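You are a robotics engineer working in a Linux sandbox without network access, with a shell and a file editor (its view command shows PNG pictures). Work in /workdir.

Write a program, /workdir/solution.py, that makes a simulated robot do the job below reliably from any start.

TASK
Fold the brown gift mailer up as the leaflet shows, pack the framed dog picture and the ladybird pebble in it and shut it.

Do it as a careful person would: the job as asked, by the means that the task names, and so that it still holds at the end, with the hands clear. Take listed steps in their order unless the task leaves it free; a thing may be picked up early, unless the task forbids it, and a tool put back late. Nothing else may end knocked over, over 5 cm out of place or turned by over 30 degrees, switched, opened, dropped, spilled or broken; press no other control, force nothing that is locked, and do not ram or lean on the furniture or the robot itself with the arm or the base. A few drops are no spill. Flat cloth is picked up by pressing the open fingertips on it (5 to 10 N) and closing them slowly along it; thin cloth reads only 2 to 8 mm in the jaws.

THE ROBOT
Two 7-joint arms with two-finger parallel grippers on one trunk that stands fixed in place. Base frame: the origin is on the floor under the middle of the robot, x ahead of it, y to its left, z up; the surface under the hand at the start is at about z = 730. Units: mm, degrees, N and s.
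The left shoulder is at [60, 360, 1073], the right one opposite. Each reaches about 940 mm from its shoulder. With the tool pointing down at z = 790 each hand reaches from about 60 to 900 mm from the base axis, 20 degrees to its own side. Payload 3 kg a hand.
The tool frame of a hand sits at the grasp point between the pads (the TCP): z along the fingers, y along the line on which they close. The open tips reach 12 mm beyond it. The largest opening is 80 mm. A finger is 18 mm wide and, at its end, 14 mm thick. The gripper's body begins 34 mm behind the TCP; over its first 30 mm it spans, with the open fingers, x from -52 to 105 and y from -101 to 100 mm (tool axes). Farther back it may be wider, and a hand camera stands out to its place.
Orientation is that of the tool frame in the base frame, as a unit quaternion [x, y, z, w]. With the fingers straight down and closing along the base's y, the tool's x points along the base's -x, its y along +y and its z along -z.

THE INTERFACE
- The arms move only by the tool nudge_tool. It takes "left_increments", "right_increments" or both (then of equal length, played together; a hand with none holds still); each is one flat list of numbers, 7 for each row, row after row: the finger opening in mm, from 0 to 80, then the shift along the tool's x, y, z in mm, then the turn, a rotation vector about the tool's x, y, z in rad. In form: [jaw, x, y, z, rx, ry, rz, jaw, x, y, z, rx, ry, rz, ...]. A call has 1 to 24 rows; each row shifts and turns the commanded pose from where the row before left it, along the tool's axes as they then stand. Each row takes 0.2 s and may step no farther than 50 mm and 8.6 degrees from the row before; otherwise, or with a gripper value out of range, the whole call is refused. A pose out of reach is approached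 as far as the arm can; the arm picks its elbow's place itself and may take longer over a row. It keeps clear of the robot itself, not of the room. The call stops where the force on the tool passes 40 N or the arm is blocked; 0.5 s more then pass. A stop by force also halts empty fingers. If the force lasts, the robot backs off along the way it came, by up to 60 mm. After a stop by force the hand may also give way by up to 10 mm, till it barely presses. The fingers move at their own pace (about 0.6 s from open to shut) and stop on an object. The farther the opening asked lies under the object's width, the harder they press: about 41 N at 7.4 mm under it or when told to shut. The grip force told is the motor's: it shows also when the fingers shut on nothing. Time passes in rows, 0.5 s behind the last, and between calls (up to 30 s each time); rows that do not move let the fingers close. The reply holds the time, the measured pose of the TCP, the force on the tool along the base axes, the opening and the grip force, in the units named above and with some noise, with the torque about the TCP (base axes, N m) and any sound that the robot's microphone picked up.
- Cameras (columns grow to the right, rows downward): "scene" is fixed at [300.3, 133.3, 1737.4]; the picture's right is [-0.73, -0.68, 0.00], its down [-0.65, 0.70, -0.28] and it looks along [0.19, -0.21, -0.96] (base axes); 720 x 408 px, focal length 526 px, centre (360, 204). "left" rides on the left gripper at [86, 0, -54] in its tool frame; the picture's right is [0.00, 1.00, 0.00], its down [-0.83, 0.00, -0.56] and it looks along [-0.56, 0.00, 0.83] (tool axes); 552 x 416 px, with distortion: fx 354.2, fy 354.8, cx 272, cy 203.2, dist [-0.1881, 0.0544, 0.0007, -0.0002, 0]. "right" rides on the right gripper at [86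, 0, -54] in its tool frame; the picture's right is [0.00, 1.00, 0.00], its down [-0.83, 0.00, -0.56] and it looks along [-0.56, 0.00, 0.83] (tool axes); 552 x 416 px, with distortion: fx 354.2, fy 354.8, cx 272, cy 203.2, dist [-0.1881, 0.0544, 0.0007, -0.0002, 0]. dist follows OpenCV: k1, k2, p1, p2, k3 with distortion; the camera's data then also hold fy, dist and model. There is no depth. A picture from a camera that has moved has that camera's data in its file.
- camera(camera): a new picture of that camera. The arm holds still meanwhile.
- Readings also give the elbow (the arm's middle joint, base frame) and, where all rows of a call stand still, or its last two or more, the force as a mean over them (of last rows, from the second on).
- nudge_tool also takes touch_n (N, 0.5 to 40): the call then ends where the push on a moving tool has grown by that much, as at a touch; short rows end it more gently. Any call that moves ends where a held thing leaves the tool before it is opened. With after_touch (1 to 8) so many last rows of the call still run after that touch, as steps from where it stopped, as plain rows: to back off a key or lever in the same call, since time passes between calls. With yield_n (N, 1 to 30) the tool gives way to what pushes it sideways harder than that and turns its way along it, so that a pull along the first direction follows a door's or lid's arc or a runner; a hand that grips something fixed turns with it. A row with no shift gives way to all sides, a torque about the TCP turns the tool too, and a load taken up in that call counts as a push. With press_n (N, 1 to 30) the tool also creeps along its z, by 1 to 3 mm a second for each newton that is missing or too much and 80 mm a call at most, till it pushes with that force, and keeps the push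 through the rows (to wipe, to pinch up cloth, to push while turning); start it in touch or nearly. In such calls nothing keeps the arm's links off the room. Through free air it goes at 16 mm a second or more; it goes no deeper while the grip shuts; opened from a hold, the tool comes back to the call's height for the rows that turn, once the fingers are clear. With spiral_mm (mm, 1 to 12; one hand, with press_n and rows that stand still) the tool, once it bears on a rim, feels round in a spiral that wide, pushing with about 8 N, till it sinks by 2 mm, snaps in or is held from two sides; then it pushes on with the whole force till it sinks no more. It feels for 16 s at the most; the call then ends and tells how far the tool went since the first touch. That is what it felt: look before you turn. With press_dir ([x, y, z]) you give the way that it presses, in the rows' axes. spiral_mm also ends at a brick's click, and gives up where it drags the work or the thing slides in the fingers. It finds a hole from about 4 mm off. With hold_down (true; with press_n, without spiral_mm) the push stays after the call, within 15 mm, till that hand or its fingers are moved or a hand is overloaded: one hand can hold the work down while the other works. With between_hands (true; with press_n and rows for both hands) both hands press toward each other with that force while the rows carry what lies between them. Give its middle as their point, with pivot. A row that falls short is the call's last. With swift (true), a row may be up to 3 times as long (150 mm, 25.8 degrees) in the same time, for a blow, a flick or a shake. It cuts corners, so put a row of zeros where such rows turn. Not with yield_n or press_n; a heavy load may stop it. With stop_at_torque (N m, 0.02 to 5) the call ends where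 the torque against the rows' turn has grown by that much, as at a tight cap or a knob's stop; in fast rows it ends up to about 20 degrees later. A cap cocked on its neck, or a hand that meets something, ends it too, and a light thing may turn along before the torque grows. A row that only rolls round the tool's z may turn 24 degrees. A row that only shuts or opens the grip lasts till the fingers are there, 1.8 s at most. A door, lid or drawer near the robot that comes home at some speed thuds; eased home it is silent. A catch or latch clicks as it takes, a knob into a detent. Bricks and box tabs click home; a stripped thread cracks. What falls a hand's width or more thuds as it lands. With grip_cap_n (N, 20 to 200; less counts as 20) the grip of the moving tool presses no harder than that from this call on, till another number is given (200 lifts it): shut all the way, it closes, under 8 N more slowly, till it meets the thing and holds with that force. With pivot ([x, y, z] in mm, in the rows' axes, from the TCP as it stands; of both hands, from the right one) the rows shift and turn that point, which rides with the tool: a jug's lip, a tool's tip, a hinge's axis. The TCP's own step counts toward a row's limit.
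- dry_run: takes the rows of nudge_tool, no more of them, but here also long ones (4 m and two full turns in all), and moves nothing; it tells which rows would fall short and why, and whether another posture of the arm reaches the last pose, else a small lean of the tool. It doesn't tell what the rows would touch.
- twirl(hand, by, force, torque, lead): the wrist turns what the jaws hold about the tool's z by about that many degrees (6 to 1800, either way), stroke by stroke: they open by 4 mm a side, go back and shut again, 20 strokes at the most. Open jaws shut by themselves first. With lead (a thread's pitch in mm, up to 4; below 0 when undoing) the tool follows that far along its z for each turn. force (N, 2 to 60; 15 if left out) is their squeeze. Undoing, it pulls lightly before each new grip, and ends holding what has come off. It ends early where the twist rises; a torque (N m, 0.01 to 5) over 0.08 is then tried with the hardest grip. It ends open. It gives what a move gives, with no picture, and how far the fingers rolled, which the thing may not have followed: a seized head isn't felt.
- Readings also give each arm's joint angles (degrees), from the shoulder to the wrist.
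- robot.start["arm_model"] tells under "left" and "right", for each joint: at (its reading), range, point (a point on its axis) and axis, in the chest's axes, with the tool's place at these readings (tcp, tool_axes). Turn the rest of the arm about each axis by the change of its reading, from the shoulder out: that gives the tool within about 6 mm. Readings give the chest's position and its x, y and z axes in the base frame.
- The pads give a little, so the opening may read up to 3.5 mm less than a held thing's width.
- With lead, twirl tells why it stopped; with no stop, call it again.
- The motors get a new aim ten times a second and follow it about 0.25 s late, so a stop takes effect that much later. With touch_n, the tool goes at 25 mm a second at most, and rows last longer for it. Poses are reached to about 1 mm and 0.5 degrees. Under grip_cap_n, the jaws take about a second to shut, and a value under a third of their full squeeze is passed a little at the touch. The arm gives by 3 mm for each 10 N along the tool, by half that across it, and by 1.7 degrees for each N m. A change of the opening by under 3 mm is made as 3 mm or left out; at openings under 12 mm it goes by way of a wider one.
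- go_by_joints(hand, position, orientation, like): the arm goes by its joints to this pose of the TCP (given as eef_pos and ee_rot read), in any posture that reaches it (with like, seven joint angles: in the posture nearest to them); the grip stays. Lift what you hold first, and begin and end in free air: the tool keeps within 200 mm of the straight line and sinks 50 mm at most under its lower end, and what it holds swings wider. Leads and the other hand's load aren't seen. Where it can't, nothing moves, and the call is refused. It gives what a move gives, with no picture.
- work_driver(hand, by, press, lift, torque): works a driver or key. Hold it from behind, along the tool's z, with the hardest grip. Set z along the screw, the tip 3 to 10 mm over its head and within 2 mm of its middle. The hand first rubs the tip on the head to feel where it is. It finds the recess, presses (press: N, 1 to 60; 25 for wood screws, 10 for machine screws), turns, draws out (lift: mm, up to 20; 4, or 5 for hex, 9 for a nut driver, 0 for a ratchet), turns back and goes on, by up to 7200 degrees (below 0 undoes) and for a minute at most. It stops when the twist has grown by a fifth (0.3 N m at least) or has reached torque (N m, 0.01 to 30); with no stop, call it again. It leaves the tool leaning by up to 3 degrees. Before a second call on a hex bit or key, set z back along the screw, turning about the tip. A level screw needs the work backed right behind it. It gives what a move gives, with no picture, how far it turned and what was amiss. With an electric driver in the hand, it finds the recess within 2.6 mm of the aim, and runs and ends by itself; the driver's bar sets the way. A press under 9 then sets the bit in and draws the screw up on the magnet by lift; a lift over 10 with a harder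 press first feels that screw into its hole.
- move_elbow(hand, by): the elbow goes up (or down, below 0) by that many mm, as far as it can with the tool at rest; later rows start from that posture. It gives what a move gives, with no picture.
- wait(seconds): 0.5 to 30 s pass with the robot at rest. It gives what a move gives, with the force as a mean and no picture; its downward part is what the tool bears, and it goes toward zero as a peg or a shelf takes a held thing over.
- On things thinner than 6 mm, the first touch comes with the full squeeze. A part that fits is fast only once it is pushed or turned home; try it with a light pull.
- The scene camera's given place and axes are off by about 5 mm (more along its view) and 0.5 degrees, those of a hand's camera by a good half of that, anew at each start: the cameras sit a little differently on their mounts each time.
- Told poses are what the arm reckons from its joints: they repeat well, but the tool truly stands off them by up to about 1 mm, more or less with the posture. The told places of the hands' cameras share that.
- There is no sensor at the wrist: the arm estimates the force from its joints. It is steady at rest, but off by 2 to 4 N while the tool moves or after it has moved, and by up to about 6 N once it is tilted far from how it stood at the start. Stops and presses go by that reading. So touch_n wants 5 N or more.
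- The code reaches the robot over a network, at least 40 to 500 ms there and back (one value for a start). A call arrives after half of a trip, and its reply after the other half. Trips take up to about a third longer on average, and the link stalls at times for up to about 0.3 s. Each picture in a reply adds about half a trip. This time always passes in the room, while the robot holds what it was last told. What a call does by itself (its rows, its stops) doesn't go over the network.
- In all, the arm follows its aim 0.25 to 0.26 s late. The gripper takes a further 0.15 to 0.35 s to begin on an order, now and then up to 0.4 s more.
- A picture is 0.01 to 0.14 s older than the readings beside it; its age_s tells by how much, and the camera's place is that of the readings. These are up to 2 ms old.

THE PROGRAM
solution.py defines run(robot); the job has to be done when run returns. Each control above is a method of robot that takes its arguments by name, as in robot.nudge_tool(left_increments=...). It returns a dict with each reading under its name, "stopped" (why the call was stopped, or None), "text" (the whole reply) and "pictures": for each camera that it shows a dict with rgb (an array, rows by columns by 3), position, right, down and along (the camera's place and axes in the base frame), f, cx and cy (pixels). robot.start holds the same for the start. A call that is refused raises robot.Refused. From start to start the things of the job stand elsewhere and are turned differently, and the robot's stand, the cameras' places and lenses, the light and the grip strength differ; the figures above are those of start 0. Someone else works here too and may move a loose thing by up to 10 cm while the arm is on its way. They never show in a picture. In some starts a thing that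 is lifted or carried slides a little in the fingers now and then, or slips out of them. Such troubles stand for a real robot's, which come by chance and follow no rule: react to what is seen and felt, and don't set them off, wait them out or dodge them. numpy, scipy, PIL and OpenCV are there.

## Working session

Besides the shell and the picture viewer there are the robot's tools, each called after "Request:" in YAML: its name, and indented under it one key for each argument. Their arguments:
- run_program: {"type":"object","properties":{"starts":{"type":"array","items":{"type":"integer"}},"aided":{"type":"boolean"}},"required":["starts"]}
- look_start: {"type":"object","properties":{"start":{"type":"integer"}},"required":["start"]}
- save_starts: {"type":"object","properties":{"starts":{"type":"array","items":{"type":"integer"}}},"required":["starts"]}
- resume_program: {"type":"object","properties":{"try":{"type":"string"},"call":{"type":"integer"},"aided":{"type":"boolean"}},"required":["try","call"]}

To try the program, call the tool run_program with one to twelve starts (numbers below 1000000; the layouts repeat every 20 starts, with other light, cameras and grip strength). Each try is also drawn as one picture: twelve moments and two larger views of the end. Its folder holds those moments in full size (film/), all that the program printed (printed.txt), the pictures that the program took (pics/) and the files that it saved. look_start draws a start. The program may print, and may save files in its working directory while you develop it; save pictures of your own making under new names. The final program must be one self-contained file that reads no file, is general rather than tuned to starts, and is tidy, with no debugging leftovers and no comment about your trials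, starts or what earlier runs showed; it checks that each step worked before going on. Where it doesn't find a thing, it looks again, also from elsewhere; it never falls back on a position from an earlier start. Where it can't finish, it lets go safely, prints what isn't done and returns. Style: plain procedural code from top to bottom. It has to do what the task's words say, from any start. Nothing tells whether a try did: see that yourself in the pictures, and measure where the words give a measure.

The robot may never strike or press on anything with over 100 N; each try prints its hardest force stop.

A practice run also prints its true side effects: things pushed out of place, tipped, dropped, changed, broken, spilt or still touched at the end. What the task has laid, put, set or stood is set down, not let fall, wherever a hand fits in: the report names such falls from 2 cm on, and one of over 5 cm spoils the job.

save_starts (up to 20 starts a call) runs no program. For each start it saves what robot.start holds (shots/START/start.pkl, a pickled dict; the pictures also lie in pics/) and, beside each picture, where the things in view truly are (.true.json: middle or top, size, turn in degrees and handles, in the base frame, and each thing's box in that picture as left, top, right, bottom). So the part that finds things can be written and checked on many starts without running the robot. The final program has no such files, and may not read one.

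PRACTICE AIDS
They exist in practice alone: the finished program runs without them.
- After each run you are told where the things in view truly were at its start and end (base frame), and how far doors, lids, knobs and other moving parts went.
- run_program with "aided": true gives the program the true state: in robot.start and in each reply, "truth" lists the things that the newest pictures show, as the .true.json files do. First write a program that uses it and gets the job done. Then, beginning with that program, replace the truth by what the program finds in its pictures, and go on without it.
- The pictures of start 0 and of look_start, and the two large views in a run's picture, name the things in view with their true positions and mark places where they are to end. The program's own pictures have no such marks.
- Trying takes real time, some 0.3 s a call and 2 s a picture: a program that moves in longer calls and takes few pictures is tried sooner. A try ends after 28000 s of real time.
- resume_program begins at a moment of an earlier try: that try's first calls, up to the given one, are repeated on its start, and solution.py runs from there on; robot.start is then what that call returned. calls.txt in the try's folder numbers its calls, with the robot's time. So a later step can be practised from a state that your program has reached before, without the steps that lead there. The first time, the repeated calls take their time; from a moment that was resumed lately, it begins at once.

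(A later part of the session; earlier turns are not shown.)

```bash
cd /workdir/dev; cat mk.sh; ./mk.sh final; wc /workdir/solution.py; cat a_lib.py
```

```text
#!/bin/bash
# mk.sh [extra files]: build the development solution;  mk.sh final: the final one
cd /workdir/dev; F="a_lib.py b_see.py c_look.py d_fold.py e_side.py f_pack.py g_run.py"
if [ "$1" = final ]; then cat $F > ../solution.py; else cat $F z_dev.py "$@" > ../solution.py; fi
 1372  8372 59097 /workdir/solution.py
import re

import cv2
import numpy as np
from scipy.optimize import least_squares, minimize
from scipy.spatial.transform import Rotation

TABLE = 730.0
HAND = {1: 'right', -1: 'left'}
U, V, W = np.eye(3)
S = {}

# Joint angles from which each kind of step stays clear of the joints' ends and of the other arm.
POSTURE = {
    'side': (20, 0, 10, 155, 0, 25, 30),
    'wall': (0, 0, 38, 155, -12, 20, -40),
    'level': (25, 15, -32, 140, 82, 83, 25),
    'behind': (0, 20, 10, 130, 0, 80, -150),
    'look': (20, -14, -8, 135, -2, 50, -74),
    'top': (25, 10, 5, 150, 0, 20, -55),
    'tuck': (0, 45, 12, 100, 60, 80, -80),
}

# Width between the jaws, grip's offset from the middle, place across the box and the fingertips' height there.
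THINGS = {
    'picture': dict(width=56, offset=12, u=19.5, w=18.5),
    'pebble': dict(width=40, offset=0, u=-27.5, w=21),
}


class Trouble(Exception):
    """A step did not go as it should."""


def require(condition, complaint):
    if not condition:
        raise Trouble(complaint)


# ---------------------------------------------------------------- geometry

def unit(v):
    v = np.asarray(v, float)
    return v / np.linalg.norm(v)


def turn(axis, deg):
    return cv2.Rodrigues(unit(axis) * np.radians(deg))[0]


def wrap(deg, period=360):
    return (deg + period / 2) % period - period / 2


def mix(a, b, deg):
    """The direction that lies deg degrees from a toward b."""
    return np.cos(np.radians(deg)) * a + np.sin(np.radians(deg)) * b


def axes(z, x):
    """Tool axes with the fingers along z and the camera toward x."""
    z = unit(z)
    x = unit(x - z * np.dot(x, z))
    return np.column_stack([x, np.cross(z, x), z])


def down(toward=U, deg=0):
    """Finger direction of a hand whose wrist leans deg degrees toward a side."""
    return -mix(W, toward, deg)


def set_box(x, y, yaw):
    S['box'] = np.array([x, y, yaw], float)


def box_frame(box=None):
    x, y, yaw = S['box'] if box is None else box
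    return np.array([x, y, TABLE]), turn(W, yaw)


def to_box(p):
    origin, frame = box_frame()
    return frame.T @ (p - origin)


def tip(point, z, x, jaw, pace=45, spot=(0, 0), box=None):
    """Waypoint (place, axes, opening, mm a row) that puts a spot of the fingertips' end plane at a point of the box frame."""
    origin, frame = box_frame(box)
    R = frame @ axes(z, x)
    return origin + frame @ np.asarray(point, float) - R @ [spot[0], spot[1], 12], R, jaw, pace


def against(point, normal, z, x, jaw, pace, finger):
    """Waypoint at which the finger on the side `finger` touches a face with this outward normal."""
    R = axes(z, x)
    lean_x, lean_y = np.clip(-4 * (normal @ R[:, :2]), -1, 1)
    middle = np.sign(finger @ R[:, 1]) * (jaw / 2 + 7)
    return tip(point, z, x, jaw, pace, (8 * lean_x, middle + 7 * lean_y))


def above(waypoint, by, pace=45):
    """A waypoint shifted along the box's axes."""
    return waypoint[0] + box_frame()[1] @ np.asarray(by, float), waypoint[1], waypoint[2], pace


def sweep(hinge, flat, up, radius, angles, z, x, jaw, finger, pace=23):
    """Waypoints that push a flap round its hinge, from the direction flat toward up."""
    normals = [mix(flat, up, a - 90) for a in angles]
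    return [against(hinge + radius * mix(flat, up, a) + 1.5 * n, n, z, x, jaw, pace, finger) for a, n in zip(angles, normals)]


# ---------------------------------------------------------------- moving

def take(reply):
    S['reply'] = reply
    return reply


def pose(s):
    reply = S['reply']
    return np.array(reply[HAND[s] + '_eef_pos'], float), Rotation.from_quat(reply[HAND[s] + '_ee_rot']).as_matrix()


def tip_place(s):
    p, R = pose(s)
    return to_box(p + 12 * R[:, 2])


def lag(s):
    """How far a hand stands off its aim, along the box's axes."""
    return box_frame()[1].T @ (pose(s)[0] - S['aim'][s][0])


def load(s):
    """The force on a hand, along the box's axes."""
    return box_frame()[1].T @ S['reply'][HAND[s] + '_ft_force']


def opening(s):
    return S['reply'][HAND[s] + '_opening']


def rest(s):
    """Take the measured pose of a hand as its aim."""
    S['aim'][s] = pose(s) + (S['aim'][s][2],)


def shifted(s, by=(0, 0, 0), pace=45, jaw=None):
    """Waypoint at the hand's present aim, shifted along the box's axes."""
    p, R, now = S['aim'][s]
    return p + box_frame()[1] @ np.asarray(by, float), R, now if jaw is None else jaw, pace


def cut(s, way):
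    """Cut a list of waypoints into one pose for each row."""
    p, R, _ = S['aim'][s]
    poses = []
    for p1, R1, jaw, pace in way:
        spin = Rotation.from_matrix(R.T @ R1).as_rotvec()
        n = max(np.linalg.norm(p1 - p) / pace, np.degrees(np.linalg.norm(spin)) / np.clip(pace, 3, 8.3))
        n = max(1, int(np.ceil(n - 1e-6)))
        poses += [(p + (p1 - p) * i / n, R @ Rotation.from_rotvec(spin * i / n).as_matrix(), jaw) for i in range(1, n + 1)]
        p, R = p1, R1
    return poses


def rows(s, poses):
    p, R, _ = S['aim'][s]
    flat = []
    for p1, R1, jaw in poses:
        flat += [jaw, *(R.T @ (p1 - p)), *Rotation.from_matrix(R.T @ R1).as_rotvec()]
        p, R = p1, R1
    return [float(value) for value in flat]


def go(ways, carrying=False, **options):
    """Play the waypoints of one hand or both; a stop or a missed end is trouble."""
    plan = {s: cut(s, way) for s, way in ways.items()}
    n = max(len(poses) for poses in plan.values())
    plan = {s: (poses + poses[-1:] * n)[:n] for s, poses in plan.items()}
    for first in range(0, n, 24):
        part = {s: poses[first:first + 24] for s, poses in plan.items()}
        reply = take(S['robot'].nudge_tool(**{HAND[s] + '_increments': rows(s, part[s]) for s in part}, **options))
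        S['heard'] += reply['text']
        S['aim'].update({s: part[s][-1] for s in part})
        stop = reply['stopped']
        if stop or ('press_n' not in options and any(np.linalg.norm(lag(s)) > 16 for s in part)):
            aims = dict(S['aim'])
            for s in HAND:
                rest(s)
            if carrying or 'left the tool' not in str(stop):
                raise Trouble(stop or 'a hand fell short')
            row = re.search(r'row (\d+)', stop)
            done = min(first + (int(row.group(1)) if row else 24), n) - 1
            return go({s: [p + (45,) for p in (plan[s][done:] if s in plan else [aims[s]])] for s in HAND}, **options)


def feel(s, way):
    """Move a hand until it, or what it holds, touches something."""
    try:
        go({s: way}, carrying=True, touch_n=9)
    except Trouble as trouble:
        if 'as much as was asked' not in str(trouble):
            raise


def bear_down(s, force, **options):
    """Let a hand that is in touch press down with about this force; the arm gives 0.3 mm a newton."""
    go({s: [shifted(s, 0.3 * (load(s)[2] - force) * W, 2)]}, **options)


def ready(s, waypoint, posture):
    """Go by the joints to a waypoint in free air, so that the arm starts a step from a known posture."""
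    p, R = waypoint[:2]
    try:
        take(S['robot'].go_by_joints(hand=HAND[s], position=p.tolist(), orientation=Rotation.from_matrix(R).as_quat().tolist(),
                                     like=list(POSTURE[posture])))
    except S['robot'].Refused:
        return go({s: [waypoint]})
    rest(s)
    require(not S['reply']['stopped'], S['reply']['stopped'])


def pause(seconds):
    take(S['robot'].wait(seconds=seconds))


def begin(robot):
    S.update(robot=robot, reply=robot.start, heard='', folds=dict.fromkeys(PANELS, 0.0), locked=set(), things={}, lifted={},
             mount={name: np.zeros(6) for name in HAND.values()})
    set_box(470, 0, -90)
    S['aim'] = {s: pose(s) + (float(np.clip(opening(s), 0, 80)),) for s in HAND}
```

```bash
cd /workdir/dev; cat b_see.py c_look.py
```

```text
# ---------------------------------------------------------------- the mailer's shape
# Box frame: origin under the middle of the base, u to the right, v toward the lid, w up.

def both_sides(half):
    return half + [(-u, v) for u, v in half[::-1]]


def blank():
    """Each panel's parent, a point of its crease, the crease's axis and its outline in the flat blank."""
    panels = {
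        'base': (None, (0, 0), U, both_sides([(83, -51.5), (83, 51.5)])),
        'front': ('base', (0, -51.5), -U, both_sides([(81, -110.5), (81, -51.5)])),
        'back': ('base', (0, 51.5), U, both_sides([(81, 51.5), (81, 110.5)])),
        'lid': ('back', (0, 110.5), U, both_sides([(72, 110.5), (72, 210)])),
        'tuck': ('lid', (0, 210), U, both_sides([(67, 210), (67, 243), (62, 256), (49, 261)])),
    }
    for s, side in HAND.items():
        for name, parent, crease, outline in (
                ('front ear', 'front', 80, [(80, -54), (128, -54), (128, -92), (103, -107), (80, -108)]),
                ('back ear', 'back', 80, [(80, 54), (128, 54), (128, 92), (103, 107), (80, 108)]),
                ('outer', 'base', 83, [(83, -52.5), (142, -52.5), (142, 52.5), (83, 52.5)]),
                ('top', side + ' outer', 142, [(142, -50), (148.6, -50), (148.6, 50), (142, 50)]),
                ('inner', side + ' top', 148.6, [(148.6, -49), (206.5, -46), (206.5, 46), (148.6, 49)]),
                ('wing', 'lid', 72, [(72, 112), (100, 125), (115, 140), (122, 155), (122, 186), (72, 203)])):
            panels[side + ' ' + name] = (parent, (s * crease, 0), -s * V, [(s * u, v) for u, v in outline])
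    return panels


PANELS = blank()


def panel_frames(box, folds):
    """For each panel the shift and turn that take it from the flat blank to its place in the room."""
    frames = {None: box_frame(box)}
    for name, (parent, crease, axis, _) in PANELS.items():
        origin, frame = frames[parent]
        R, crease = turn(axis, folds[name]), np.array([*crease, 1.5])
        frames[name] = origin + frame @ (crease - R @ crease), frame @ R
    return frames


def faces(name):
    return [np.array([(u, v, w) for u, v in PANELS[name][3]]) for w in (0.0, 3.0)]


def slabs(box, folds):
    """The corners of each panel in the room."""
    frames = panel_frames(box, folds)
    return [frames[name][0] + np.vstack(faces(name)) @ frames[name][1].T for name in PANELS]


# ---------------------------------------------------------------- pictures

def view_of(name, picture):
    """A picture without distortion, as tints relative to the table's."""
    K = np.array([[picture['f'], 0, picture['cx']], [0, picture['fy'], picture['cy']], [0, 0, 1]])
    lens = np.array([[picture['f'], 0, 330], [0, picture['f'], 240], [0, 0, 1]])
    grid = cv2.initUndistortRectifyMap(K, np.array(picture['dist'], float), None, lens, (660, 480), cv2.CV_32FC1)
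    rgb = cv2.GaussianBlur(np.asarray(picture['rgb'], np.float32), (0, 0), 0.7)
    r, g, b = cv2.split(np.log(cv2.remap(rgb, *grid, cv2.INTER_LINEAR, borderValue=(np.nan,) * 3) + 4))
    light = (r + g + b) / 3
    table = light > np.nanpercentile(light, 60)
    table &= r - b < np.percentile((r - b)[table], 60)
    red, yellow, light = (channel - np.median(channel[table]) for channel in (r - g, g - b, light))
    card = np.clip((red + yellow - 0.24) / 0.1, -1, 1)
    card[(red > 0.6) | (yellow > 0.7) | (red < 0.02) | (light < -2)] = -1
    return dict(name=name, lens=lens, red=red, yellow=yellow, light=light, card=np.nan_to_num(card),
                position=np.array(picture['position'], float),
                axes=np.column_stack([picture[key] for key in ('right', 'down', 'along')]))


def photo(s):
    return view_of(HAND[s], S['robot'].camera(camera=HAND[s])['pictures'][HAND[s]])


def camera(view, mount=None):
    """Place and axes of a view's camera, corrected for how it sits on its mount."""
    mount = S['mount'][view['name']] if mount is None else mount
    return view['position'] + view['axes'] @ mount[:3], view['axes'] @ cv2.Rodrigues(np.radians(mount[3:]))[0]


def project(view, points, mount=None):
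    position, frame = camera(view, mount)
    rays = (points - position) @ frame @ view['lens'].T
    return rays[..., :2] / np.maximum(rays[..., 2:], 20)


def at_height(position, rays, w):
    """Where rays from a position meet the level plane that lies w over the table."""
    return position + rays * (TABLE + w - position[2]) / np.minimum(rays[..., 2:], -1e-3)


def unproject(view, pixels, w):
    position, frame = camera(view)
    return at_height(position, np.c_[pixels, np.ones(len(pixels))] @ np.linalg.inv(view['lens']).T @ frame.T, w)


def sample(image, pixels, outside=np.nan):
    pixels = pixels.astype(np.float32)
    return cv2.remap(image, pixels[..., 0], pixels[..., 1], cv2.INTER_LINEAR, borderValue=outside)


def hull(points):
    return cv2.convexHull(np.asarray(points, np.float32))[:, 0]


def fill(outlines, shape):
    mask = np.zeros(shape, np.uint8)
    for outline in outlines:
        cv2.fillConvexPoly(mask, np.round(hull(outline) * 16).astype(np.int32), 1, shift=4)
    return mask


def table_grid(cell):
    y, x = np.mgrid[-600:600:cell, 100:950:cell].astype(float)
    return np.dstack([x, y, np.full_like(x, TABLE)])


# ---------------------------------------------------------------- finding the mailer

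def search_mailer(views):
    """Set the mailer's rough place from its best match anywhere on the table."""
    cell, half = 4, 90
    grid = table_grid(cell)
    maps = [sample(view['card'], project(view, grid), 0) for view in views]
    best = -np.inf
    x, y, _ = S['box']
    for yaw in range(-180, 180, 4):
        corners = slabs((x, y, yaw), S['folds'])
        match = 0
        for view, seen in zip(views, maps):
            eye = camera(view)[0]
            shadows = [(at_height(eye, points - eye, 0)[:, :2] - (x, y)) / cell + half for points in corners]
            match = match + cv2.filter2D(seen, -1, fill(shadows, (2 * half + 1,) * 2), borderType=cv2.BORDER_CONSTANT)
        if match.max() > best:
            best = match.max()
            set_box(*grid.reshape(-1, 3)[match.argmax(), :2], yaw)


def scan_fold(views, name, angles):
    """The angle of a crease that best explains the card that is seen; where the views don't tell, its present one."""
    def match(angle):
        corners = slabs(S['box'], {**S['folds'], name: angle})
        seen = sum((fill([project(view, points) for points in corners], view['card'].shape) * view['card']).sum() for view in views)
        return seen - 1.5 * abs(angle - S['folds'][name])

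    return float(max([S['folds'][name], *angles], key=match))


def silhouette(view):
    """Points along the mailer's outline in a view: their panels, places in the blank, pixels and outward normals."""
    frames = panel_frames(S['box'], S['folds'])
    outlines = [hull(project(view, points)) for points in slabs(S['box'], S['folds'])]
    found = []
    for index, name in enumerate(PANELS):
        origin, frame = frames[name]
        for face in faces(name):
            for a, b in zip(face, np.roll(face, -1, axis=0)):
                steps = int(np.linalg.norm(b - a) / 6)
                places = np.linspace(a, b, steps + 1)[1:-1] if steps else np.empty((0, 3))
                first, last = project(view, origin + np.array([a, b]) @ frame.T)
                normal = unit([last[1] - first[1], first[0] - last[0]])
                normal *= np.sign(normal @ (first - outlines[index].mean(axis=0)))
                found += [(index, *place, *pixel, *normal) for place, pixel in zip(places, project(view, origin + places @ frame.T))]
    found = np.array(found)
    for outline in outlines:
        sides = np.roll(outline, -1, axis=0) - outline
        for step in (0.1, 5):
            offset = (found[:, 4:6] + step * found[:, 6:])[:, None] - outline
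            found = found[(sides[:, 0] * offset[..., 1] < sides[:, 1] * offset[..., 0]).any(axis=1)]
    return found[:, 0].astype(int), found[:, 1:4], found[:, 4:6], found[:, 6:]


def find_edges(view, reach):
    """The card's edges near the outline, as (view, panels, places, pixels, normals), and the share of it that they lie on."""
    panels, places, pixels, normals = silhouette(view)
    offsets = np.arange(-reach - 3, reach + 3.1, 0.5)
    lines = pixels[:, None] + offsets[:, None] * normals[:, None]
    along = normals[:, None, ::-1] * (1, -1)
    warmth = np.mean([sample(view['red'] + view['yellow'], lines + k * along) for k in (-1.5, 0, 1.5)], axis=0)
    windows = np.lib.stride_tricks.sliding_window_view(warmth, 13, axis=1)
    inside, outside = windows[..., :4].mean(axis=2), windows[..., -4:].mean(axis=2)
    drop = np.nan_to_num(windows[..., 3:6].mean(axis=2) - windows[..., 7:10].mean(axis=2))
    drop *= (inside > 0.24) & (inside < 0.95) & (inside - outside > 0.17) & (outside > -0.25)
    weights = drop ** 2 * (np.abs(np.arange(drop.shape[1]) - drop.argmax(axis=1)[:, None]) <= 3)
    shift = weights @ offsets[6:-6] / (weights.sum(axis=1) + 1e-9)
    good = drop.max(axis=1) > 0.1
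    share = np.sum(good & (np.abs(shift) < 1.5)) / max(np.isfinite(warmth).all(axis=1).sum(), 40)
    return (view, panels[good], places[good], (pixels + shift[:, None] * normals)[good], normals[good]), share


def trace_fold(views, name, angles):
    """Set a crease to the angle at which its panel's outline shows in the views; where it shows at none, leave it."""
    def edges(angle):
        S['folds'][name] = angle
        return sum(np.sum(find_edges(view, 3)[0][1] == list(PANELS).index(name)) for view in views)

    before, best = S['folds'][name], max(angles, key=edges)
    S['folds'][name] = best if edges(best) > 10 else before


def fit_mailer(views, calibrate=False):
    """Refine the mailer's place and creases, and on request the cameras' mounts; returns the share of its outline that is seen."""
    folds = S['folds']
    free = [name for name, (parent, *_) in PANELS.items()
            if parent and max(folds[name], folds[parent]) > 8 and name not in S['locked'] and 'ear' not in name]
    start = np.r_[S['box'], 0, [folds[name] for name in free], np.zeros(12 * calibrate)]
    spread = np.r_[50, 50, 20, 0.5, [3] * len(free), [2.5, 2.5, 3, 0.25, 0.25, 0.25] * 2 * calibrate]

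    def adopt(values):
        set_box(*values[:3])
        folds.update(zip(free, values[4:]))
        if calibrate:
            S['mount'] = dict(zip(HAND.values(), values[-12:].reshape(2, 6)))

    def misfit(values, edges):
        adopt(values)
        frames = panel_frames(S['box'], folds)
        origins, turns = (np.array([frames[name][k] for name in PANELS]) for k in (0, 1))
        gaps = [((project(view, origins[panels] + np.einsum('nij,nj->ni', turns[panels], places)) - pixels) * normals).sum(axis=1)
                for view, panels, places, pixels, normals in edges]
        gaps = np.concatenate(gaps) - values[3]
        return np.r_[np.sign(gaps) * np.sqrt(np.log1p((gaps / softness) ** 2)), (values - start) / spread]

    values = start
    for reach, softness in ((12, 3), (8, 2), (4, 1), (3, 0.7)):
        adopt(values)
        values = least_squares(misfit, values, x_scale=spread, max_nfev=15, args=([find_edges(view, reach)[0] for view in views],)).x
    adopt(values)
    return np.mean([find_edges(view, 3)[1] for view in views])


def table_edge(views):
    """The x of the table's near edge: where the dark of the floor gives way to its light top."""
    grid = table_grid(4)[100:200, :110]
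    light = np.concatenate([sample(view['light'], project(view, grid)) for view in views])
    rise = np.nan_to_num(light[:, 3:] - light[:, :-3]).clip(-1, 1).mean(axis=0)
    return grid[0, rise.argmax(), 0] + 6


# ---------------------------------------------------------------- finding the things

def patches(view, name):
    """The outlines of the patches that have the colour of the picture's frame or of the pebble's back."""
    mask = view['red'] < -0.25 if name == 'picture' else view['red'] > 0.7
    mask = cv2.morphologyEx(mask.astype(np.uint8), cv2.MORPH_CLOSE, np.ones((5, 5)))
    outlines = cv2.findContours(mask, cv2.RETR_EXTERNAL, cv2.CHAIN_APPROX_SIMPLE)[0]
    return [hull(outline[:, 0]) for outline in outlines if cv2.contourArea(outline) > 100]


CORNERS = np.array([(x, y, w) for x in (-39, 39) for y in (-28, 28) for w in (0, 16)], float)
BALL = np.array([mix(U, mix(V, W, around), along) for along in np.linspace(61, 180, 15) for around in range(0, 360, 10)])


def coloured_part(view, name, place, floor):
    """The outline in a view of a thing's coloured part; the pebble's black head lies toward its x."""
    origin, frame = box_frame(place)
    points = CORNERS
    if name == 'pebble':
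        radii = np.array([25, 19, 10])
        eye = frame.T @ (camera(view)[0] - origin) - (floor + 10) * W
        points = BALL[BALL @ unit(eye / radii) > 0.15] * radii + 10 * W
    return hull(project(view, origin + floor * W + points @ frame.T))


def fit_thing(view, name, patch, floor, starts, window=None):
    """The least mismatch between a patch and a thing that lies at this height over the table, and its place (x, y, yaw)."""
    def mismatch(place):
        shape, seen = coloured_part(view, name, place, floor), patch
        if window is not None:
            shape, seen = (cv2.intersectConvexConvex(outline, window)[1] for outline in (shape, seen))
        if shape is None or seen is None:
            return 1
        common = cv2.intersectConvexConvex(shape, seen)[0]
        return 1 - common / (cv2.contourArea(shape) + cv2.contourArea(seen) - common)

    fits = [minimize(mismatch, start, method='Nelder-Mead', options=dict(initial_simplex=start + np.eye(4, 3) * (3, 3, 8), xatol=0.3, fatol=2e-3))
            for start in sorted(starts, key=mismatch)[:3]]
    best = min(fits, key=lambda fit: fit.fun)
    return best.fun, best.x


def find_thing(views, name, floor=0):
    """The place (x, y, yaw) of a thing that lies at this height over the table, or None."""
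    def middle(view, outline):
        return np.array(cv2.minAreaRect(unproject(view, outline, floor + 9)[:, :2].astype(np.float32))[0])

    best, least = None, 0.25
    for view in views:
        for patch in patches(view, name):
            seen = middle(view, patch)
            if not (150 < seen[0] < 1000 and abs(seen[1]) < 650):
                continue
            yaws = range(0, 180 if name == 'picture' else 360, 15)
            shapes = [coloured_part(view, name, (*seen, yaw), floor) for yaw in yaws]
            if 0.5 < cv2.contourArea(patch) / cv2.contourArea(shapes[0]) < 2:
                starts = [np.r_[2 * seen - middle(view, shape), yaw] for shape, yaw in zip(shapes, yaws)]
                mismatch, place = fit_thing(view, name, patch, floor, starts)
                if mismatch < least:
                    best, least = place, mismatch
    return best


# ---------------------------------------------------------------- looking

def lookout(s, back=0, up=0):
    """Waypoint from which a hand's camera sees the mailer from that hand's side."""
    x, y, _ = S['box']
    return tip((s * 225, back, 320 + up), down(s * U, 8), s * U, 80, box=(np.clip(x, 440, 540), np.clip(y, -50, 50), -90))


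def retire(*hands):
    """Take empty hands from free air to their lookouts."""
    for s in hands:
        p, R = pose(s)
        if np.linalg.norm(p - lookout(s)[0]) > 120 or np.trace(R.T @ lookout(s)[1]) < 2.9:
            ready(s, lookout(s), 'look')
    go({s: [lookout(s)] for s in hands}, grip_cap_n=200)


def estimate():
    return dict(box=S['box'].copy(), folds=dict(S['folds']))


def match_mailer(views, scans):
    """Fit the mailer to the views, first where it should be and then anywhere; tells whether it was found."""
    box, folds = S['box'].copy(), dict(S['folds'])
    best, found = 0.42, estimate()
    for searches in (0, 2):
        S.update(box=box.copy(), folds=dict(folds))
        for _ in range(searches):
            search_mailer(views)
        share = fit_mailer(views)
        for name, angles in scans.items():
            angle, before = scan_fold(views, name, angles), estimate()
            if abs(angle - S['folds'][name]) > 7:
                S['folds'][name] = angle
                other = fit_mailer(views)
                if other > share + 0.005:
                    share = other
                else:
                    S.update(before)
        if share > best:
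            best, found = share, estimate()
        if best > 0.6:
            break
    S.update(found)
    return best > 0.42


def locate(hands=(1, -1), scans=None):
    """Measure the mailer's place, and the creases in scans among their possible angles, with the cameras of these hands."""
    retire(*hands)
    for back, up in ((0, 0), (90, 40), (-40, 80)):
        if up:
            go({s: [lookout(s, back, up)] for s in hands})
        views = [photo(s) for s in hands]
        if match_mailer(views, scans or {}):
            return views
    raise Trouble('the mailer is not to be seen in the shape that it should have')


def confirm(s):
    """Look with the free hand s whether the mailer still lies where the other is about to work on it."""
    before = estimate()
    retire(s)
    match_mailer([photo(s)], {})
    require(np.abs(S['box'] - before['box']).max() < 8, 'the mailer has been moved')
    S.update(before)


def check_fold(name, expected, least, hands=(1, -1), angles=range(0, 121, 6)):
    S['folds'][name] = expected
    locate(hands, {name: angles})
    require(S['folds'][name] > least, 'the %s panel stands at only %.0f degrees' % (name, S['folds'][name]))


def survey():
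    """Find the flat mailer, the table's edge and the things; two turns of each hand also tell how its camera sits."""
    for x, w in ((410, 290), (500, 360), (390, 400)):
        go({s: [tip((s * 170, 0, w), -W, -V, 80, box=(x, 0, -90))] for s in HAND})
        views = [photo(s) for s in HAND]
        go({s: [lookout(s, 30, w - 290)] for s in HAND})
        views += [photo(s) for s in HAND]
        search_mailer(views)
        if fit_mailer(views, calibrate=True) > 0.6:
            S.update(edge=table_edge(views), things={name: find_thing(views, name) for name in THINGS})
            return
    raise Trouble('the flat mailer is not to be seen')


def seek(name):
    """Look for a thing over both halves of the table."""
    for x, out, w in ((430, 280, 300), (520, 170, 300), (400, 380, 260), (560, 330, 240)):
        go({s: [shifted(s, (0, 0, max(0, w - tip_place(s)[2]))), tip((s * out, 0, w), -W, -V, 80, box=(x, 0, -90))] for s in HAND})
        S['things'][name] = find_thing([photo(s) for s in HAND], name)
        if S['things'][name] is not None:
            return retire(*HAND)
    raise Trouble('the %s is not to be seen' % name)


# ---------------------------------------------------------------- carrying the things

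def on_thing(s, name, place, w, jaw, pace=45):
    """Waypoint with the jaws across a thing that lies at this place."""
    camera_side = U * np.sign(turn(W, place[2] + 90)[:, 0] @ mix(-V, s * U, 35))
    return tip(THINGS[name]['offset'] * camera_side + w * W, -W, camera_side, jaw, pace, box=place)


def carrier(name):
    if S['things'][name] is None:
        seek(name)
    return 1 if S['things'][name][1] < 0 else -1


def holds(s, name):
    return abs(opening(s) - THINGS[name]['width']) < 5


def pick(name):
    """Grip a thing across its width and lift it a little; returns the hand that holds it and the place where it lay."""
    for _ in range(4):
        s, place = carrier(name), S['things'][name]
        go({s: [on_thing(s, name, place, 130, 80), on_thing(s, name, place, 85, 80, 25)]})
        seen = S['things'][name] = find_thing([photo(s)], name)
        if seen is not None and np.linalg.norm(seen[:2] - place[:2]) < 15:
            break
    else:
        raise Trouble('the %s is not where it was seen' % name)
    S['things'][name] = None
    go({s: [on_thing(s, name, seen, 40, 80, 20)]})
    rest(s)
    go({s: [on_thing(s, name, seen, 4.5, 80, 5)]}, touch_n=12)
    go({s: [shifted(s, jaw=0)]})
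    S['lifted'][s] = pose(s)[0][2]
    go({s: [shifted(s), shifted(s, 14 * W, 7)]}, carrying=True)
    require(holds(s, name), 'the %s is not gripped squarely' % name)
    return s, seen


def put_down(s, name, place):
    """Set a held thing on the table, and see where it lies."""
    go({s: [on_thing(s, name, place, 18, 0, 15)]}, carrying=True)
    feel(s, [on_thing(s, name, place, 4.5, 0, 3)])
    S['lifted'].clear()
    go({s: [shifted(s, jaw=80)] * 4 + [on_thing(s, name, place, 85, 80, 25)]})
    S['things'][name] = find_thing([photo(s)], name)
    retire(s)


def slide_in_hand(s, name):
    """How far toward the lid a thing has slid in a hand whose camera faces the lid; the round pebble shows that by its width."""
    require(holds(s, name), 'the %s does not sit well in the fingers' % name)
    if name == 'pebble':
        return 0
    view = photo(s)
    origin, frame = box_frame()
    due = tip_place(s) + THINGS[name]['offset'] * V - 4.5 * W
    start = np.r_[(origin + frame @ due)[:2], S['box'][2] + 90]
    window = np.float32([(40, 35), (620, 35), (620, 445), (40, 445)])
    patch = max(patches(view, name), key=cv2.contourArea, default=window)
    mismatch, place = fit_thing(view, name, patch, due[2], [start], window)
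    require(mismatch < 0.3, 'the %s hangs askew in the fingers' % name)
    return (to_box(np.r_[place[:2], TABLE]) - due)[1]


def free_place(s, name):
    """A place far out on the hand's side of the table that is clear of the blank and of the other thing."""
    origin, frame = box_frame()
    taken = np.vstack([*slabs(S['box'], S['folds']), *[origin + frame @ (u, -175, 0) for u in (-50, 50)]])[:, :2]
    taken = np.vstack([taken, *[place[:2] for other, place in S['things'].items() if other != name and place is not None]])
    places = [np.array([S['edge'] + back, -s * out, 0]) for out in (395, 430) for back in (180, 230, 130)]
    return max(places, key=lambda place: min(np.linalg.norm(taken - place[:2], axis=1).min(), 95))


def set_aside(name):
    """Move a thing out of the room that the folding needs."""
    carrier(name)
    if abs(S['things'][name][1]) > 375:
        return
    s, _ = pick(name)
    put_down(s, name, free_place(s, name))
    require(S['things'][name] is not None and abs(S['things'][name][1]) > 375, 'the %s is not where it was put' % name)
```

```bash
cd /workdir/dev; cat d_fold.py e_side.py
```

```text
# ---------------------------------------------------------------- the front and back walls

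def land(point, z, x, jaw):
    """Waypoints that bring both fingertips down onto flat card."""
    R = axes(z, x)
    low = (8 * np.sign(-R[2, 0]) if abs(R[2, 0]) > 0.05 else 0, 0)
    return [tip(point + w * W, z, x, jaw, pace, low) for w, pace in ((90, 45), (12, 25), (6, 6), (0, 2))]


def front_hand():
    """The hand that is best placed for the front wall, and the end of that wall which lies toward it."""
    skew = wrap(S['box'][2] + 90)
    s = int(np.sign(skew)) if abs(skew) > 25 else 1 if S['box'][1] > 0 else -1
    return s, s if abs(skew) < 90 else -s


def on_base(s, end):
    """Waypoints onto the base, the wrist leaning away from the front wall and toward its own side."""
    u, v, _ = V + box_frame()[1].T @ (1.0, -0.9 * s, 0)
    lean = unit([u * (u * end > 0), v, 0])
    return land((end * 42, 24, 0), down(lean, 35), -lean, 70)


def lift_front(s, end):
    """Push against the edge of the flat front wall and raise it by the finger's friction."""
    def finger(reach, w, pace, lean=-2):
        return against((end * 50, -51.5 - reach, w), -V, down(-V, lean), end * U, 60, pace, V)

    go({s: [finger(29, 60, 45), finger(29, 14, 20)]})
    rest(s)
    go({s: [finger(29, 6, 4), finger(29, 0, 1.5)]})
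    floor = lag(s)[2] - 3
    require(-2.6 < floor < 3, 'the front wall is not felt under the finger')
    go({s: [finger(29, floor + 8, 5), finger(67, floor + 8, 14), finger(67, floor + 3, 3),
            finger(65, floor + 0.7, 1.5), finger(59, floor + 0.2, 1.5)]})
    way = []
    for a in (0, 0, 0, 0, 1, 3, 7, 12, *range(18, 61, 6)):
        w = 59 * np.sin(np.radians(a))
        lean, depth = np.interp(w, [15, 40], [-2, 12]), np.interp(a, [35, 60], [0, 10])
        reach = 59 * np.cos(np.radians(a)) - np.interp(a, [0, 24], [0, 2]) - depth * np.sin(np.radians(lean))
        way.append(finger(reach, floor - 0.3 + w - depth, 23, lean))
    go({s: way}, press_n=12, press_dir=(S['aim'][s][1].T @ box_frame()[1] @ V).tolist())
    rest(s)


def fold_front():
    """Crease the front wall well past upright while the other hand holds the base down."""
    locate(scans={'front': range(0, 91, 6)})
    start = S['folds']['front']
    if start > 58:
        return
    s, end = front_hand()
    hold = on_base(-s, -end)
    go({-s: [above(hold[0], 60 * W)] + hold})
    bear_down(-s, 26)
    confirm(s)
    go({s: [against((end * 50, -95, 110), -V, -W, end * U, 60, 45, V)]})
    hinge, z = np.array([end * 50, -51.5, 1.5]), down(-V, 12)
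    if start < 20:
        lift_front(s, end)
    else:
        way = sweep(hinge, -V, W, 53, np.linspace(start - 8, 80, 6), z, end * U, 60, V)
        go({s: [above(way[0], (0, -25, 60)), above(way[0], -25 * V, 20)] + way})
    go({s: sweep(hinge, -V, W, 48, (90, 100, 110, 120, 128, 134), z, end * U, 60, V)})
    pause(12)
    go({s: [shifted(s, (0, -20, 25), 12), shifted(s, (0, -45, 50), 20), shifted(s, (end * 50, -45, 130))]})
    retire(s)
    go({-s: [shifted(-s, 15 * W, 6), hold[0]]})
    check_fold('front', 75, 58)


def pinch(end, jaw=0, pace=45, up=0, lean=0, back=0):
    """Waypoint with the jaws astride the upright front wall, which is raised by up and leans forward."""
    z = down(-V, lean)
    return tip(end * 40 * U + (back - 51.5) * V + (1.5 + up) * W - 22.5 * z, z, end * U, jaw, pace)


def on_wall(end, shut, pace=45, up=0):
    """Waypoint with the jaws astride the wall by which the mailer is moved: a locked side, or else the front."""
    if S['locked']:
        return tip((end * 80, -22, 40 + up), -W, -V, 0 if shut else 40, pace)
    return pinch(end, 0 if shut else 60, pace, up, 8, -5 * (up > 10))


def holds_card(s):
    return 1.2 < opening(s) < 11


def grab_wall(s, end):
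    go({s: [on_wall(end, False, 45, 130), on_wall(end, False, 30, 50)]})
    confirm(-s)
    rest(s)
    go({s: [on_wall(end, False, 15, 11), on_wall(end, False, 15), on_wall(end, True)]})
    go({s: [shifted(s)]})
    require(holds_card(s), 'the wall is not between the fingers')


def work_place():
    """Where the mailer is in easy reach of both hands; the flat blank stays near the edge, clear of what stands at the back."""
    x = max(440, S['edge'] + 80)
    return np.array([x if S['folds']['back'] > 50 else min(x, S['edge'] + 150), 0, -90])


def place_mailer(aside=0, slack=1):
    """Draw the mailer to the work place, or this far to the left of it."""
    for _ in range(5):
        start = S['box'].copy()
        change = work_place() + aside * V - start
        change[2] = wrap(change[2])
        if np.abs(change[:2]).max() < 10 * slack and abs(change[2]) < 3 * slack:
            return
        strokes = np.ceil(abs(change[2]) / 75)
        change[2] /= max(strokes, 1)
        s, end = front_hand()
        if S['locked']:
            s = end = 1 if 'right outer' in S['locked'] and start[1] < 0 else -1
        grab_wall(s, end)
        way = []
        for part in np.linspace(0, 1, 9):
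            set_box(*start + part * change)
            way.append(on_wall(end, True, 12, 1))
        go({s: way + [on_wall(end, True)] + [on_wall(end, False)] * 4 + [on_wall(end, False, 20, 50), on_wall(end, False, 45, 130)]})
        locate(scans={} if S['locked'] else {'front': range(60, 91, 5)})
    raise Trouble('the mailer does not stay at the work place')


def on_tuck(s, crease, a, jaw=0, pace=50, aside=0):
    """Waypoint with the jaws astride the side of the tuck flap, the lid rising at a degrees from the back crease."""
    along = mix(V, W, min(a, 105))
    z = -mix(s * U, along, 30)
    ahead = mix(V, W, min(a, 105) + 90) * (jaw / 2 if a > 105 else 0)
    return tip(crease + 180 * mix(V, W, a) + ahead + s * 52 * U + (12 - aside) * z, z, -along, jaw, pace)


def behind_lid(s, a, radius, pace=20):
    """Waypoint with the shut fingers behind the lid, this far from the back crease."""
    return sweep(s * 35 * U + 51.5 * V + 1.5 * W, V, W, radius, [a], down(V, np.interp(a, [100, 135], [0, 15])), -V, 0, U, pace)[0]


def hold_side(s):
    """Hold the mailer down by a flat side panel; returns the waypoints that leave it."""
    hold = land((s * 180, 0, 0), -W, s * U, 60)
    ready(s, above(hold[0], 20 * W), 'top')
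    go({s: hold})
    bear_down(s, 22)
    return [shifted(s, 15 * W, 6), hold[0]]


def raise_back(s=-1):
    """Lift the blank so that the hand s can take the tuck flap, and raise the back wall with the lid as a lever."""
    locate(scans={'back': range(0, 91, 6)})
    if S['folds']['back'] > 66:
        return
    place_mailer()
    front, back = -51.5 * V + 1.5 * W, 51.5 * V + 1.5 * W
    tilts = np.linspace(-19, 22, 16)
    grips = np.linspace((0, 211 - max(0, S['box'][0] - 410), 146), (0, 211, 107.5), 16)
    creases = [grip - 180 * mix(V, W, t) for grip, t in zip(grips, tilts)]
    edges = [crease - 103 * mix(V, W, t) - front for crease, t in zip(creases, tilts)]
    carry = [pinch(-s, 0, 50, edge[2], lean, edge[1]) for edge, lean in zip(edges, np.linspace(25, 12, 16))]
    grab_wall(-s, -s)
    ready(s, above(on_tuck(s, creases[0], tilts[0], 80, 45, 90), 50 * W), 'tuck')
    go({s: [on_tuck(s, creases[0], tilts[0], 80, 45, 70)]})
    S['lifted'][-s] = pose(-s)[0][2]
    go({-s: [carry[0][:3] + (15,)]}, carrying=True)
    pause(1)
    go({s: [on_tuck(s, creases[0], tilts[0], 80, 15), on_tuck(s, creases[0], tilts[0])]})
    go({s: [shifted(s)]})
    require(holds_card(s) and holds_card(-s), 'the blank is not held by its front wall and its tuck flap')
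    go({-s: carry[1:] + [pinch(-s, 60, lean=12)], s: [on_tuck(s, crease, t) for crease, t in zip(creases[1:], tilts[1:])]})
    S['lifted'].clear()

    z = down(-V, 10)
    tilts = np.linspace(22, 0, 10)
    hold = [tip(front - s * 45 * U + 46 * mix(V, W, t) + 1.5 * W, z, -V, 70, 50, (8, 0)) for t in tilts]
    creases = [front + 103 * mix(V, W, t) for t in tilts]
    go({-s: [pinch(-s, 60, 20, 80, 12), tip((-s * 45, -9, 100), z, -V, 70), tip((-s * 45, -9, 30), z, -V, 70, 15)]})
    go({-s: hold, s: [on_tuck(s, crease, np.degrees(np.arcsin((107.5 - crease[2]) / 180))) for crease in creases]})
    bear_down(-s, 22)
    go({s: [on_tuck(s, back, a) for a in (*range(40, 76, 5), *range(70, 39, -5))]})
    require(holds_card(s), 'the tuck flap has left the fingers')

    go({-s: [shifted(-s, (0, -10, 110), 25)]})
    leave = hold_side(-s)
    go({s: [on_tuck(s, back, a, 0 if a <= 105 else 30) for a in range(45, 141, 5)]})
    pause(5)
    go({s: [on_tuck(s, back, a, 30) for a in range(135, 74, -5)] + [on_tuck(s, back, 75, 80)]})
    go({s: [on_tuck(s, back, 75, 80, 20, 130)]})
    go({-s: leave})
    check_fold('back', 77, 66)


def crease_back(s=-1):
    """Press the back wall far over, so that it stays upright and its ears lie low."""
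    locate()
    place_mailer()
    leave = hold_side(-s)
    confirm(s)
    path = [(a, 180) for a in np.linspace(S['folds']['back'] - 15, 122, 10)] + [(130, 165), (138, 130), (144, 100), (146, 68)]
    way = [behind_lid(s, a, radius) for a, radius in path]
    ready(s, above(way[0], (s * 140, 10, 70)), 'side')
    go({s: [above(way[0], (0, 10, 70))[:2] + (0, 45), above(way[0], (0, 10, 10), 25)]})
    rest(s)
    go({s: way})
    pause(8)
    go({s: way[:1:-1] + [above(way[2], (0, 15, 70)), above(way[2], (s * 160, 15, 80))[:2] + (80, 45)]})
    go({-s: leave})
    check_fold('back', 86, 81)


# ---------------------------------------------------------------- the ears and the side walls

def on_front(s, jaw=0):
    """Waypoint with the jaws astride the front wall near its end, the hand leaning out of the other's way."""
    up = mix(-V, W, 88.5)
    return tip(s * 54 * U - 51.5 * V + 1.5 * W + 39 * up, -mix(up, s * U, 22), s * U, jaw)


def over_front(s):
    return tip((s * 90, -62, 125), down(-V, 5), s * U, 44)


def hold_front(s):
    """Hold the mailer down by its front wall, and see with the other hand where that has left it."""
    go({s: [over_front(s)]})
    ready(s, over_front(s), 'wall')
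    go({s: [above(on_front(s, 44), (0, -10, 45), 25)]})
    confirm(-s)
    rest(s)
    go({s: [above(on_front(s, 44), (0, -8, 0), 15), on_front(s, 44), on_front(s)]})
    bear_down(s, 15, grip_cap_n=20)
    require(holds_card(s), 'the front wall is not between the fingers')
    S['folds']['front'] = 88.5
    locate([-s])


def drop_front(s):
    go({s: [shifted(s, 4 * W, 3)] + [shifted(s, 4 * W, jaw=44)] * 4 + [above(on_front(s, 44), (0, -10, 45), 20), over_front(s),
                                                                      tip((s * 230, -30, 150), -W, s * U, 44)]})


def round_ear(s, end, fold, wall, height, z, x, jaw, finger):
    """Waypoint at which a finger pushes an ear of the front (end -1) or back (end 1) wall round its crease."""
    up, inward = mix(end * V, W, wall), mix(end * V, W, wall + 90)
    return sweep(s * 80 * U + end * 51.5 * V + 1.5 * W + height * up, s * U, inward, 37, [fold], z, x, jaw, finger, 14)[0]


def fold_front_ear(s):
    start = min(S['folds'][HAND[s] + ' front ear'] - 20, -40)
    way = [round_ear(s, -1, fold, 88.5, 24, -W, -V, 80, -s * U) for fold in np.linspace(start, 160, 11)]
    ready(s, above(way[0], 100 * W), 'side')
    go({s: [above(way[0], 30 * W)]})
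    rest(s)
    go({s: way})
    pause(3)
    go({s: [shifted(s, (0, 18, 8), 10), shifted(s, (0, 18, 70), 25), shifted(s, (s * 80, 0, 110))]})


def fold_back_ear(s):
    """The hand first reaches in low, under the lid's wing, and then finishes the fold from above."""
    wall, start = np.clip(S['folds']['back'], 74, 82), min(S['folds'][HAND[s] + ' back ear'] - 26, -38)
    way = [round_ear(s, 1, fold, wall + 8 * np.cos(np.radians(fold)), 19, down(s * U, 50), mix(W, -V, np.interp(fold, [-10, 40], [8, 0])),
                     np.interp(fold, [0, 60], [70, 14]), V) for fold in np.linspace(start, 96, 12)]
    go({s: [above(way[0], (s * 70, -30, 70)), above(way[0], (s * 45, 0, 5), 30)]})
    rest(s)
    go({s: way})
    pause(3)
    go({s: [shifted(s, (s * 80, 0, 10), 20), shifted(s, (s * 110, -10, 70))]})
    way = [round_ear(s, 1, fold, 80 + 13 * np.cos(np.radians(fold)), 30, down(-V, np.interp(fold, [110, 160], [25, 14])), -V, 80, -s * U)
           for fold in range(40, 161, 12)]
    go({s: [tip((s * 220, 10, 80), -W, -V, 80), above(way[0], (s * 30, 0, 5), 30)]})
    rest(s)
    go({s: way})
    pause(3)
    go({s: [shifted(s, (0, -22, 12), 10), shifted(s, (0, -35, 70), 25), tip((s * 190, -10, 150), -W, -V, 80)]})


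def fold_ears(s):
    ears = [HAND[s] + ' front ear', HAND[s] + ' back ear']
    locate()
    place_mailer()
    hold_front(-s)
    fold_front_ear(s)
    fold_back_ear(s)
    drop_front(-s)
    S['folds'].update(dict.fromkeys(ears, 92.0), front=80.0)
    views = locate(scans={'back': range(55, 91, 5), 'front': range(65, 91, 5)})
    for ear in ears:
        trace_fold(views, ear, range(-45, 31, 5))
    require(min(S['folds'][ear] for ear in ears) > 65, 'an ear on the %s still stands out' % HAND[s])


def under_side(s, a, pace=23):
    """Waypoint with the outer finger's pad under the end of the side panel, raised by a degrees."""
    z = down(s * U, np.interp(a, [50, 85], [33, 5]))
    return sweep(s * 83 * U - 14 * V + 1.5 * W, s * U, W, 113, [a], z, -V, np.interp(a, [25, 55], [80, 20]), s * U, pace)[0]


def behind_side(s, a):
    """Waypoint with the inner finger's back against the end of the side panel, raised by a degrees."""
    z = down(s * U, np.interp(a, [45, 85], [20, 0]))
    return against(s * 83 * U - 14 * V + 1.5 * W + 125.5 * mix(s * U, W, a) + 11 * z, s * U, z, -V, 80, 23, -s * U)


def over_side(s, fold, jaw):
    """Waypoint with the inner finger on the inner wall, which is folded over the upright outer wall."""
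    crease = s * 83 * U + np.interp(fold, [90, 120], [-14, -1]) * V + 60.5 * W + 7 * mix(W, -s * U, fold / 2)
    radius = 42 + 6 * np.clip(4 * np.cos(np.radians(fold)), -1, 1)
    return sweep(crease, W, -s * U, radius, [fold], -W, -V, jaw, -s * U, 8)[0]


def astride_side(s, jaw, w, pace=4, aside=0):
    """Waypoint with the jaws astride the side wall, the outer finger at its outer face."""
    return tip((s * (85.1 - jaw / 2) + aside, -1, w), -W, -V, jaw, pace)


def raise_side(s, lift):
    """While the other hand lifts the mailer, slip a finger under the side panel, and crease that upward."""
    first, held = under_side(s, 6), S['aim'][-s]
    ready(s, above(first, (s * 25, 0, 110)), 'side')
    S['lifted'][-s] = pose(-s)[0][2]
    go({-s: [above(held, (lift + 4) * W, 12)], s: [above(first, (s * 25, 0, 70)), above(first, (s * 25, 0, 10), 25)]}, carrying=True)
    rest(s)
    go({s: [above(first, (s * 12, 0, 0), 6), under_side(s, 6, 6)]}, carrying=True)
    go({-s: [above(held, 20 * W, 12)]}, carrying=True)
    feel(-s, [above(held, -2 * W, 3)])
    S['lifted'].clear()
    bear_down(-s, 15)
    require(holds_card(-s), 'the front wall has left the fingers')
    go({s: [under_side(s, a) for a in range(10, 89, 6)]})
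    pause(3)
    go({s: [under_side(s, a) for a in range(80, 31, -8)] + [above(under_side(s, 32), (s * 30, 0, -5), 15)]})
    go({s: [shifted(s, (s * 20, 0, 110), jaw=80)]})


def right_back(s):
    """Push the back wall upright again by the top of the lid."""
    way = sweep(s * 45 * U + 51.5 * V + 1.5 * W, V, W, 174, range(54, 95, 5), -W, -V, 0, U)
    go({s: [shifted(s, (0, 0, 240 - tip_place(s)[2])), tip((s * 90, 170, 240), -W, -V, 0), above(way[0], (0, 15, 20))] + way
        + [way[-1], way[-4], above(way[-5], (0, 10, 70), 25), tip((s * 240, 20, 240), -W, -V, 80)]})
    S['folds']['back'] = 87.0


def roll_side(s):
    """Stand the outer wall up and roll the inner wall over the ears; one that is creased already is taken between the fingers."""
    if S['folds'][HAND[s] + ' inner'] < 35:
        way = [behind_side(s, a) for a in range(34, 91, 8)] + [over_side(s, fold, 80) for fold in range(10, 121, 10)]
        way += [over_side(s, 120, jaw) for jaw in (70, 60, 50, 42, 42)]
        start = above(way[0], s * 40 * U, 25)
    else:
        way = [astride_side(s, jaw, w) for jaw, w in ((80, 53), (70, 53), (60, 53), (50, 53), (42, 53), (42, 47), (42, 47))]
        start = astride_side(s, 80, 44, 15, s * 48)
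    ready(s, above(start, 100 * W), 'side')
    go({s: [start]})
    rest(s)
    go({s: way + [astride_side(s, jaw, w) for jaw, w in ((39, 35), (36, 25), (32, 21), (32, 21))]})


def lock_side(s):
    """Squeeze the inner wall to the outer one, evenly from both sides, and press its tab into the slot; tells whether it clicked."""
    S['heard'], aside = '', 0
    go({s: [astride_side(s, jaw, w, 0.5) for jaw, w in ((26, 22), (20, 23.5), (16, 25), (12.5, 26.5), (9.4, 28))]})
    for jaw in (9.4, 9.2, 9.7, 9.0, 9.4, 8.6, 9.4):
        aside += 0.22 * load(s)[0]
        go({s: [astride_side(s, 13, 19.5, 2, aside)] * 2 + [astride_side(s, jaw, 19.5, 4, aside)] * 5
            + [astride_side(s, jaw, 10, 1.5, aside)] * 4})
        if 'click' in S['heard']:
            break
    go({s: [astride_side(s, 9.4, 19.5, 3, aside)] + [tip((s * 80, -1, 20), -W, -V, 40)] * 2
        + [tip((s * 84, -12, 90), -W, -V, 40, 15), tip((s * 190, -10, 150), -W, -V, 80)]})
    return 'click' in S['heard']


def fold_side(s):
    outer, top, inner = (HAND[s] + part for part in (' outer', ' top', ' inner'))
    first = not S['locked']
    locate(scans=dict.fromkeys([outer, top, inner] if S['folds'][outer] > 20 else [outer], range(0, 73, 6)))
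    place_mailer()
    hold_front(-s)
    if S['folds'][outer] < 36:
        raise_side(s, 60 if first else 40)
        if first:
            right_back(s)
        check_fold(outer, 46, 36, [s], range(0, 91, 6))
    roll_side(s)
    S['folds'].update({outer: 52.0, top: 45.0, inner: 65.0})
    require(lock_side(s), 'the tab of the %s side did not click into its slot' % HAND[s])
    walls = dict.fromkeys([outer, top, inner, HAND[s] + ' front ear', HAND[s] + ' back ear', 'front', 'back'], 89.5)
    S['folds'].update(walls)
    S['locked'].update(walls)
    drop_front(-s)
```

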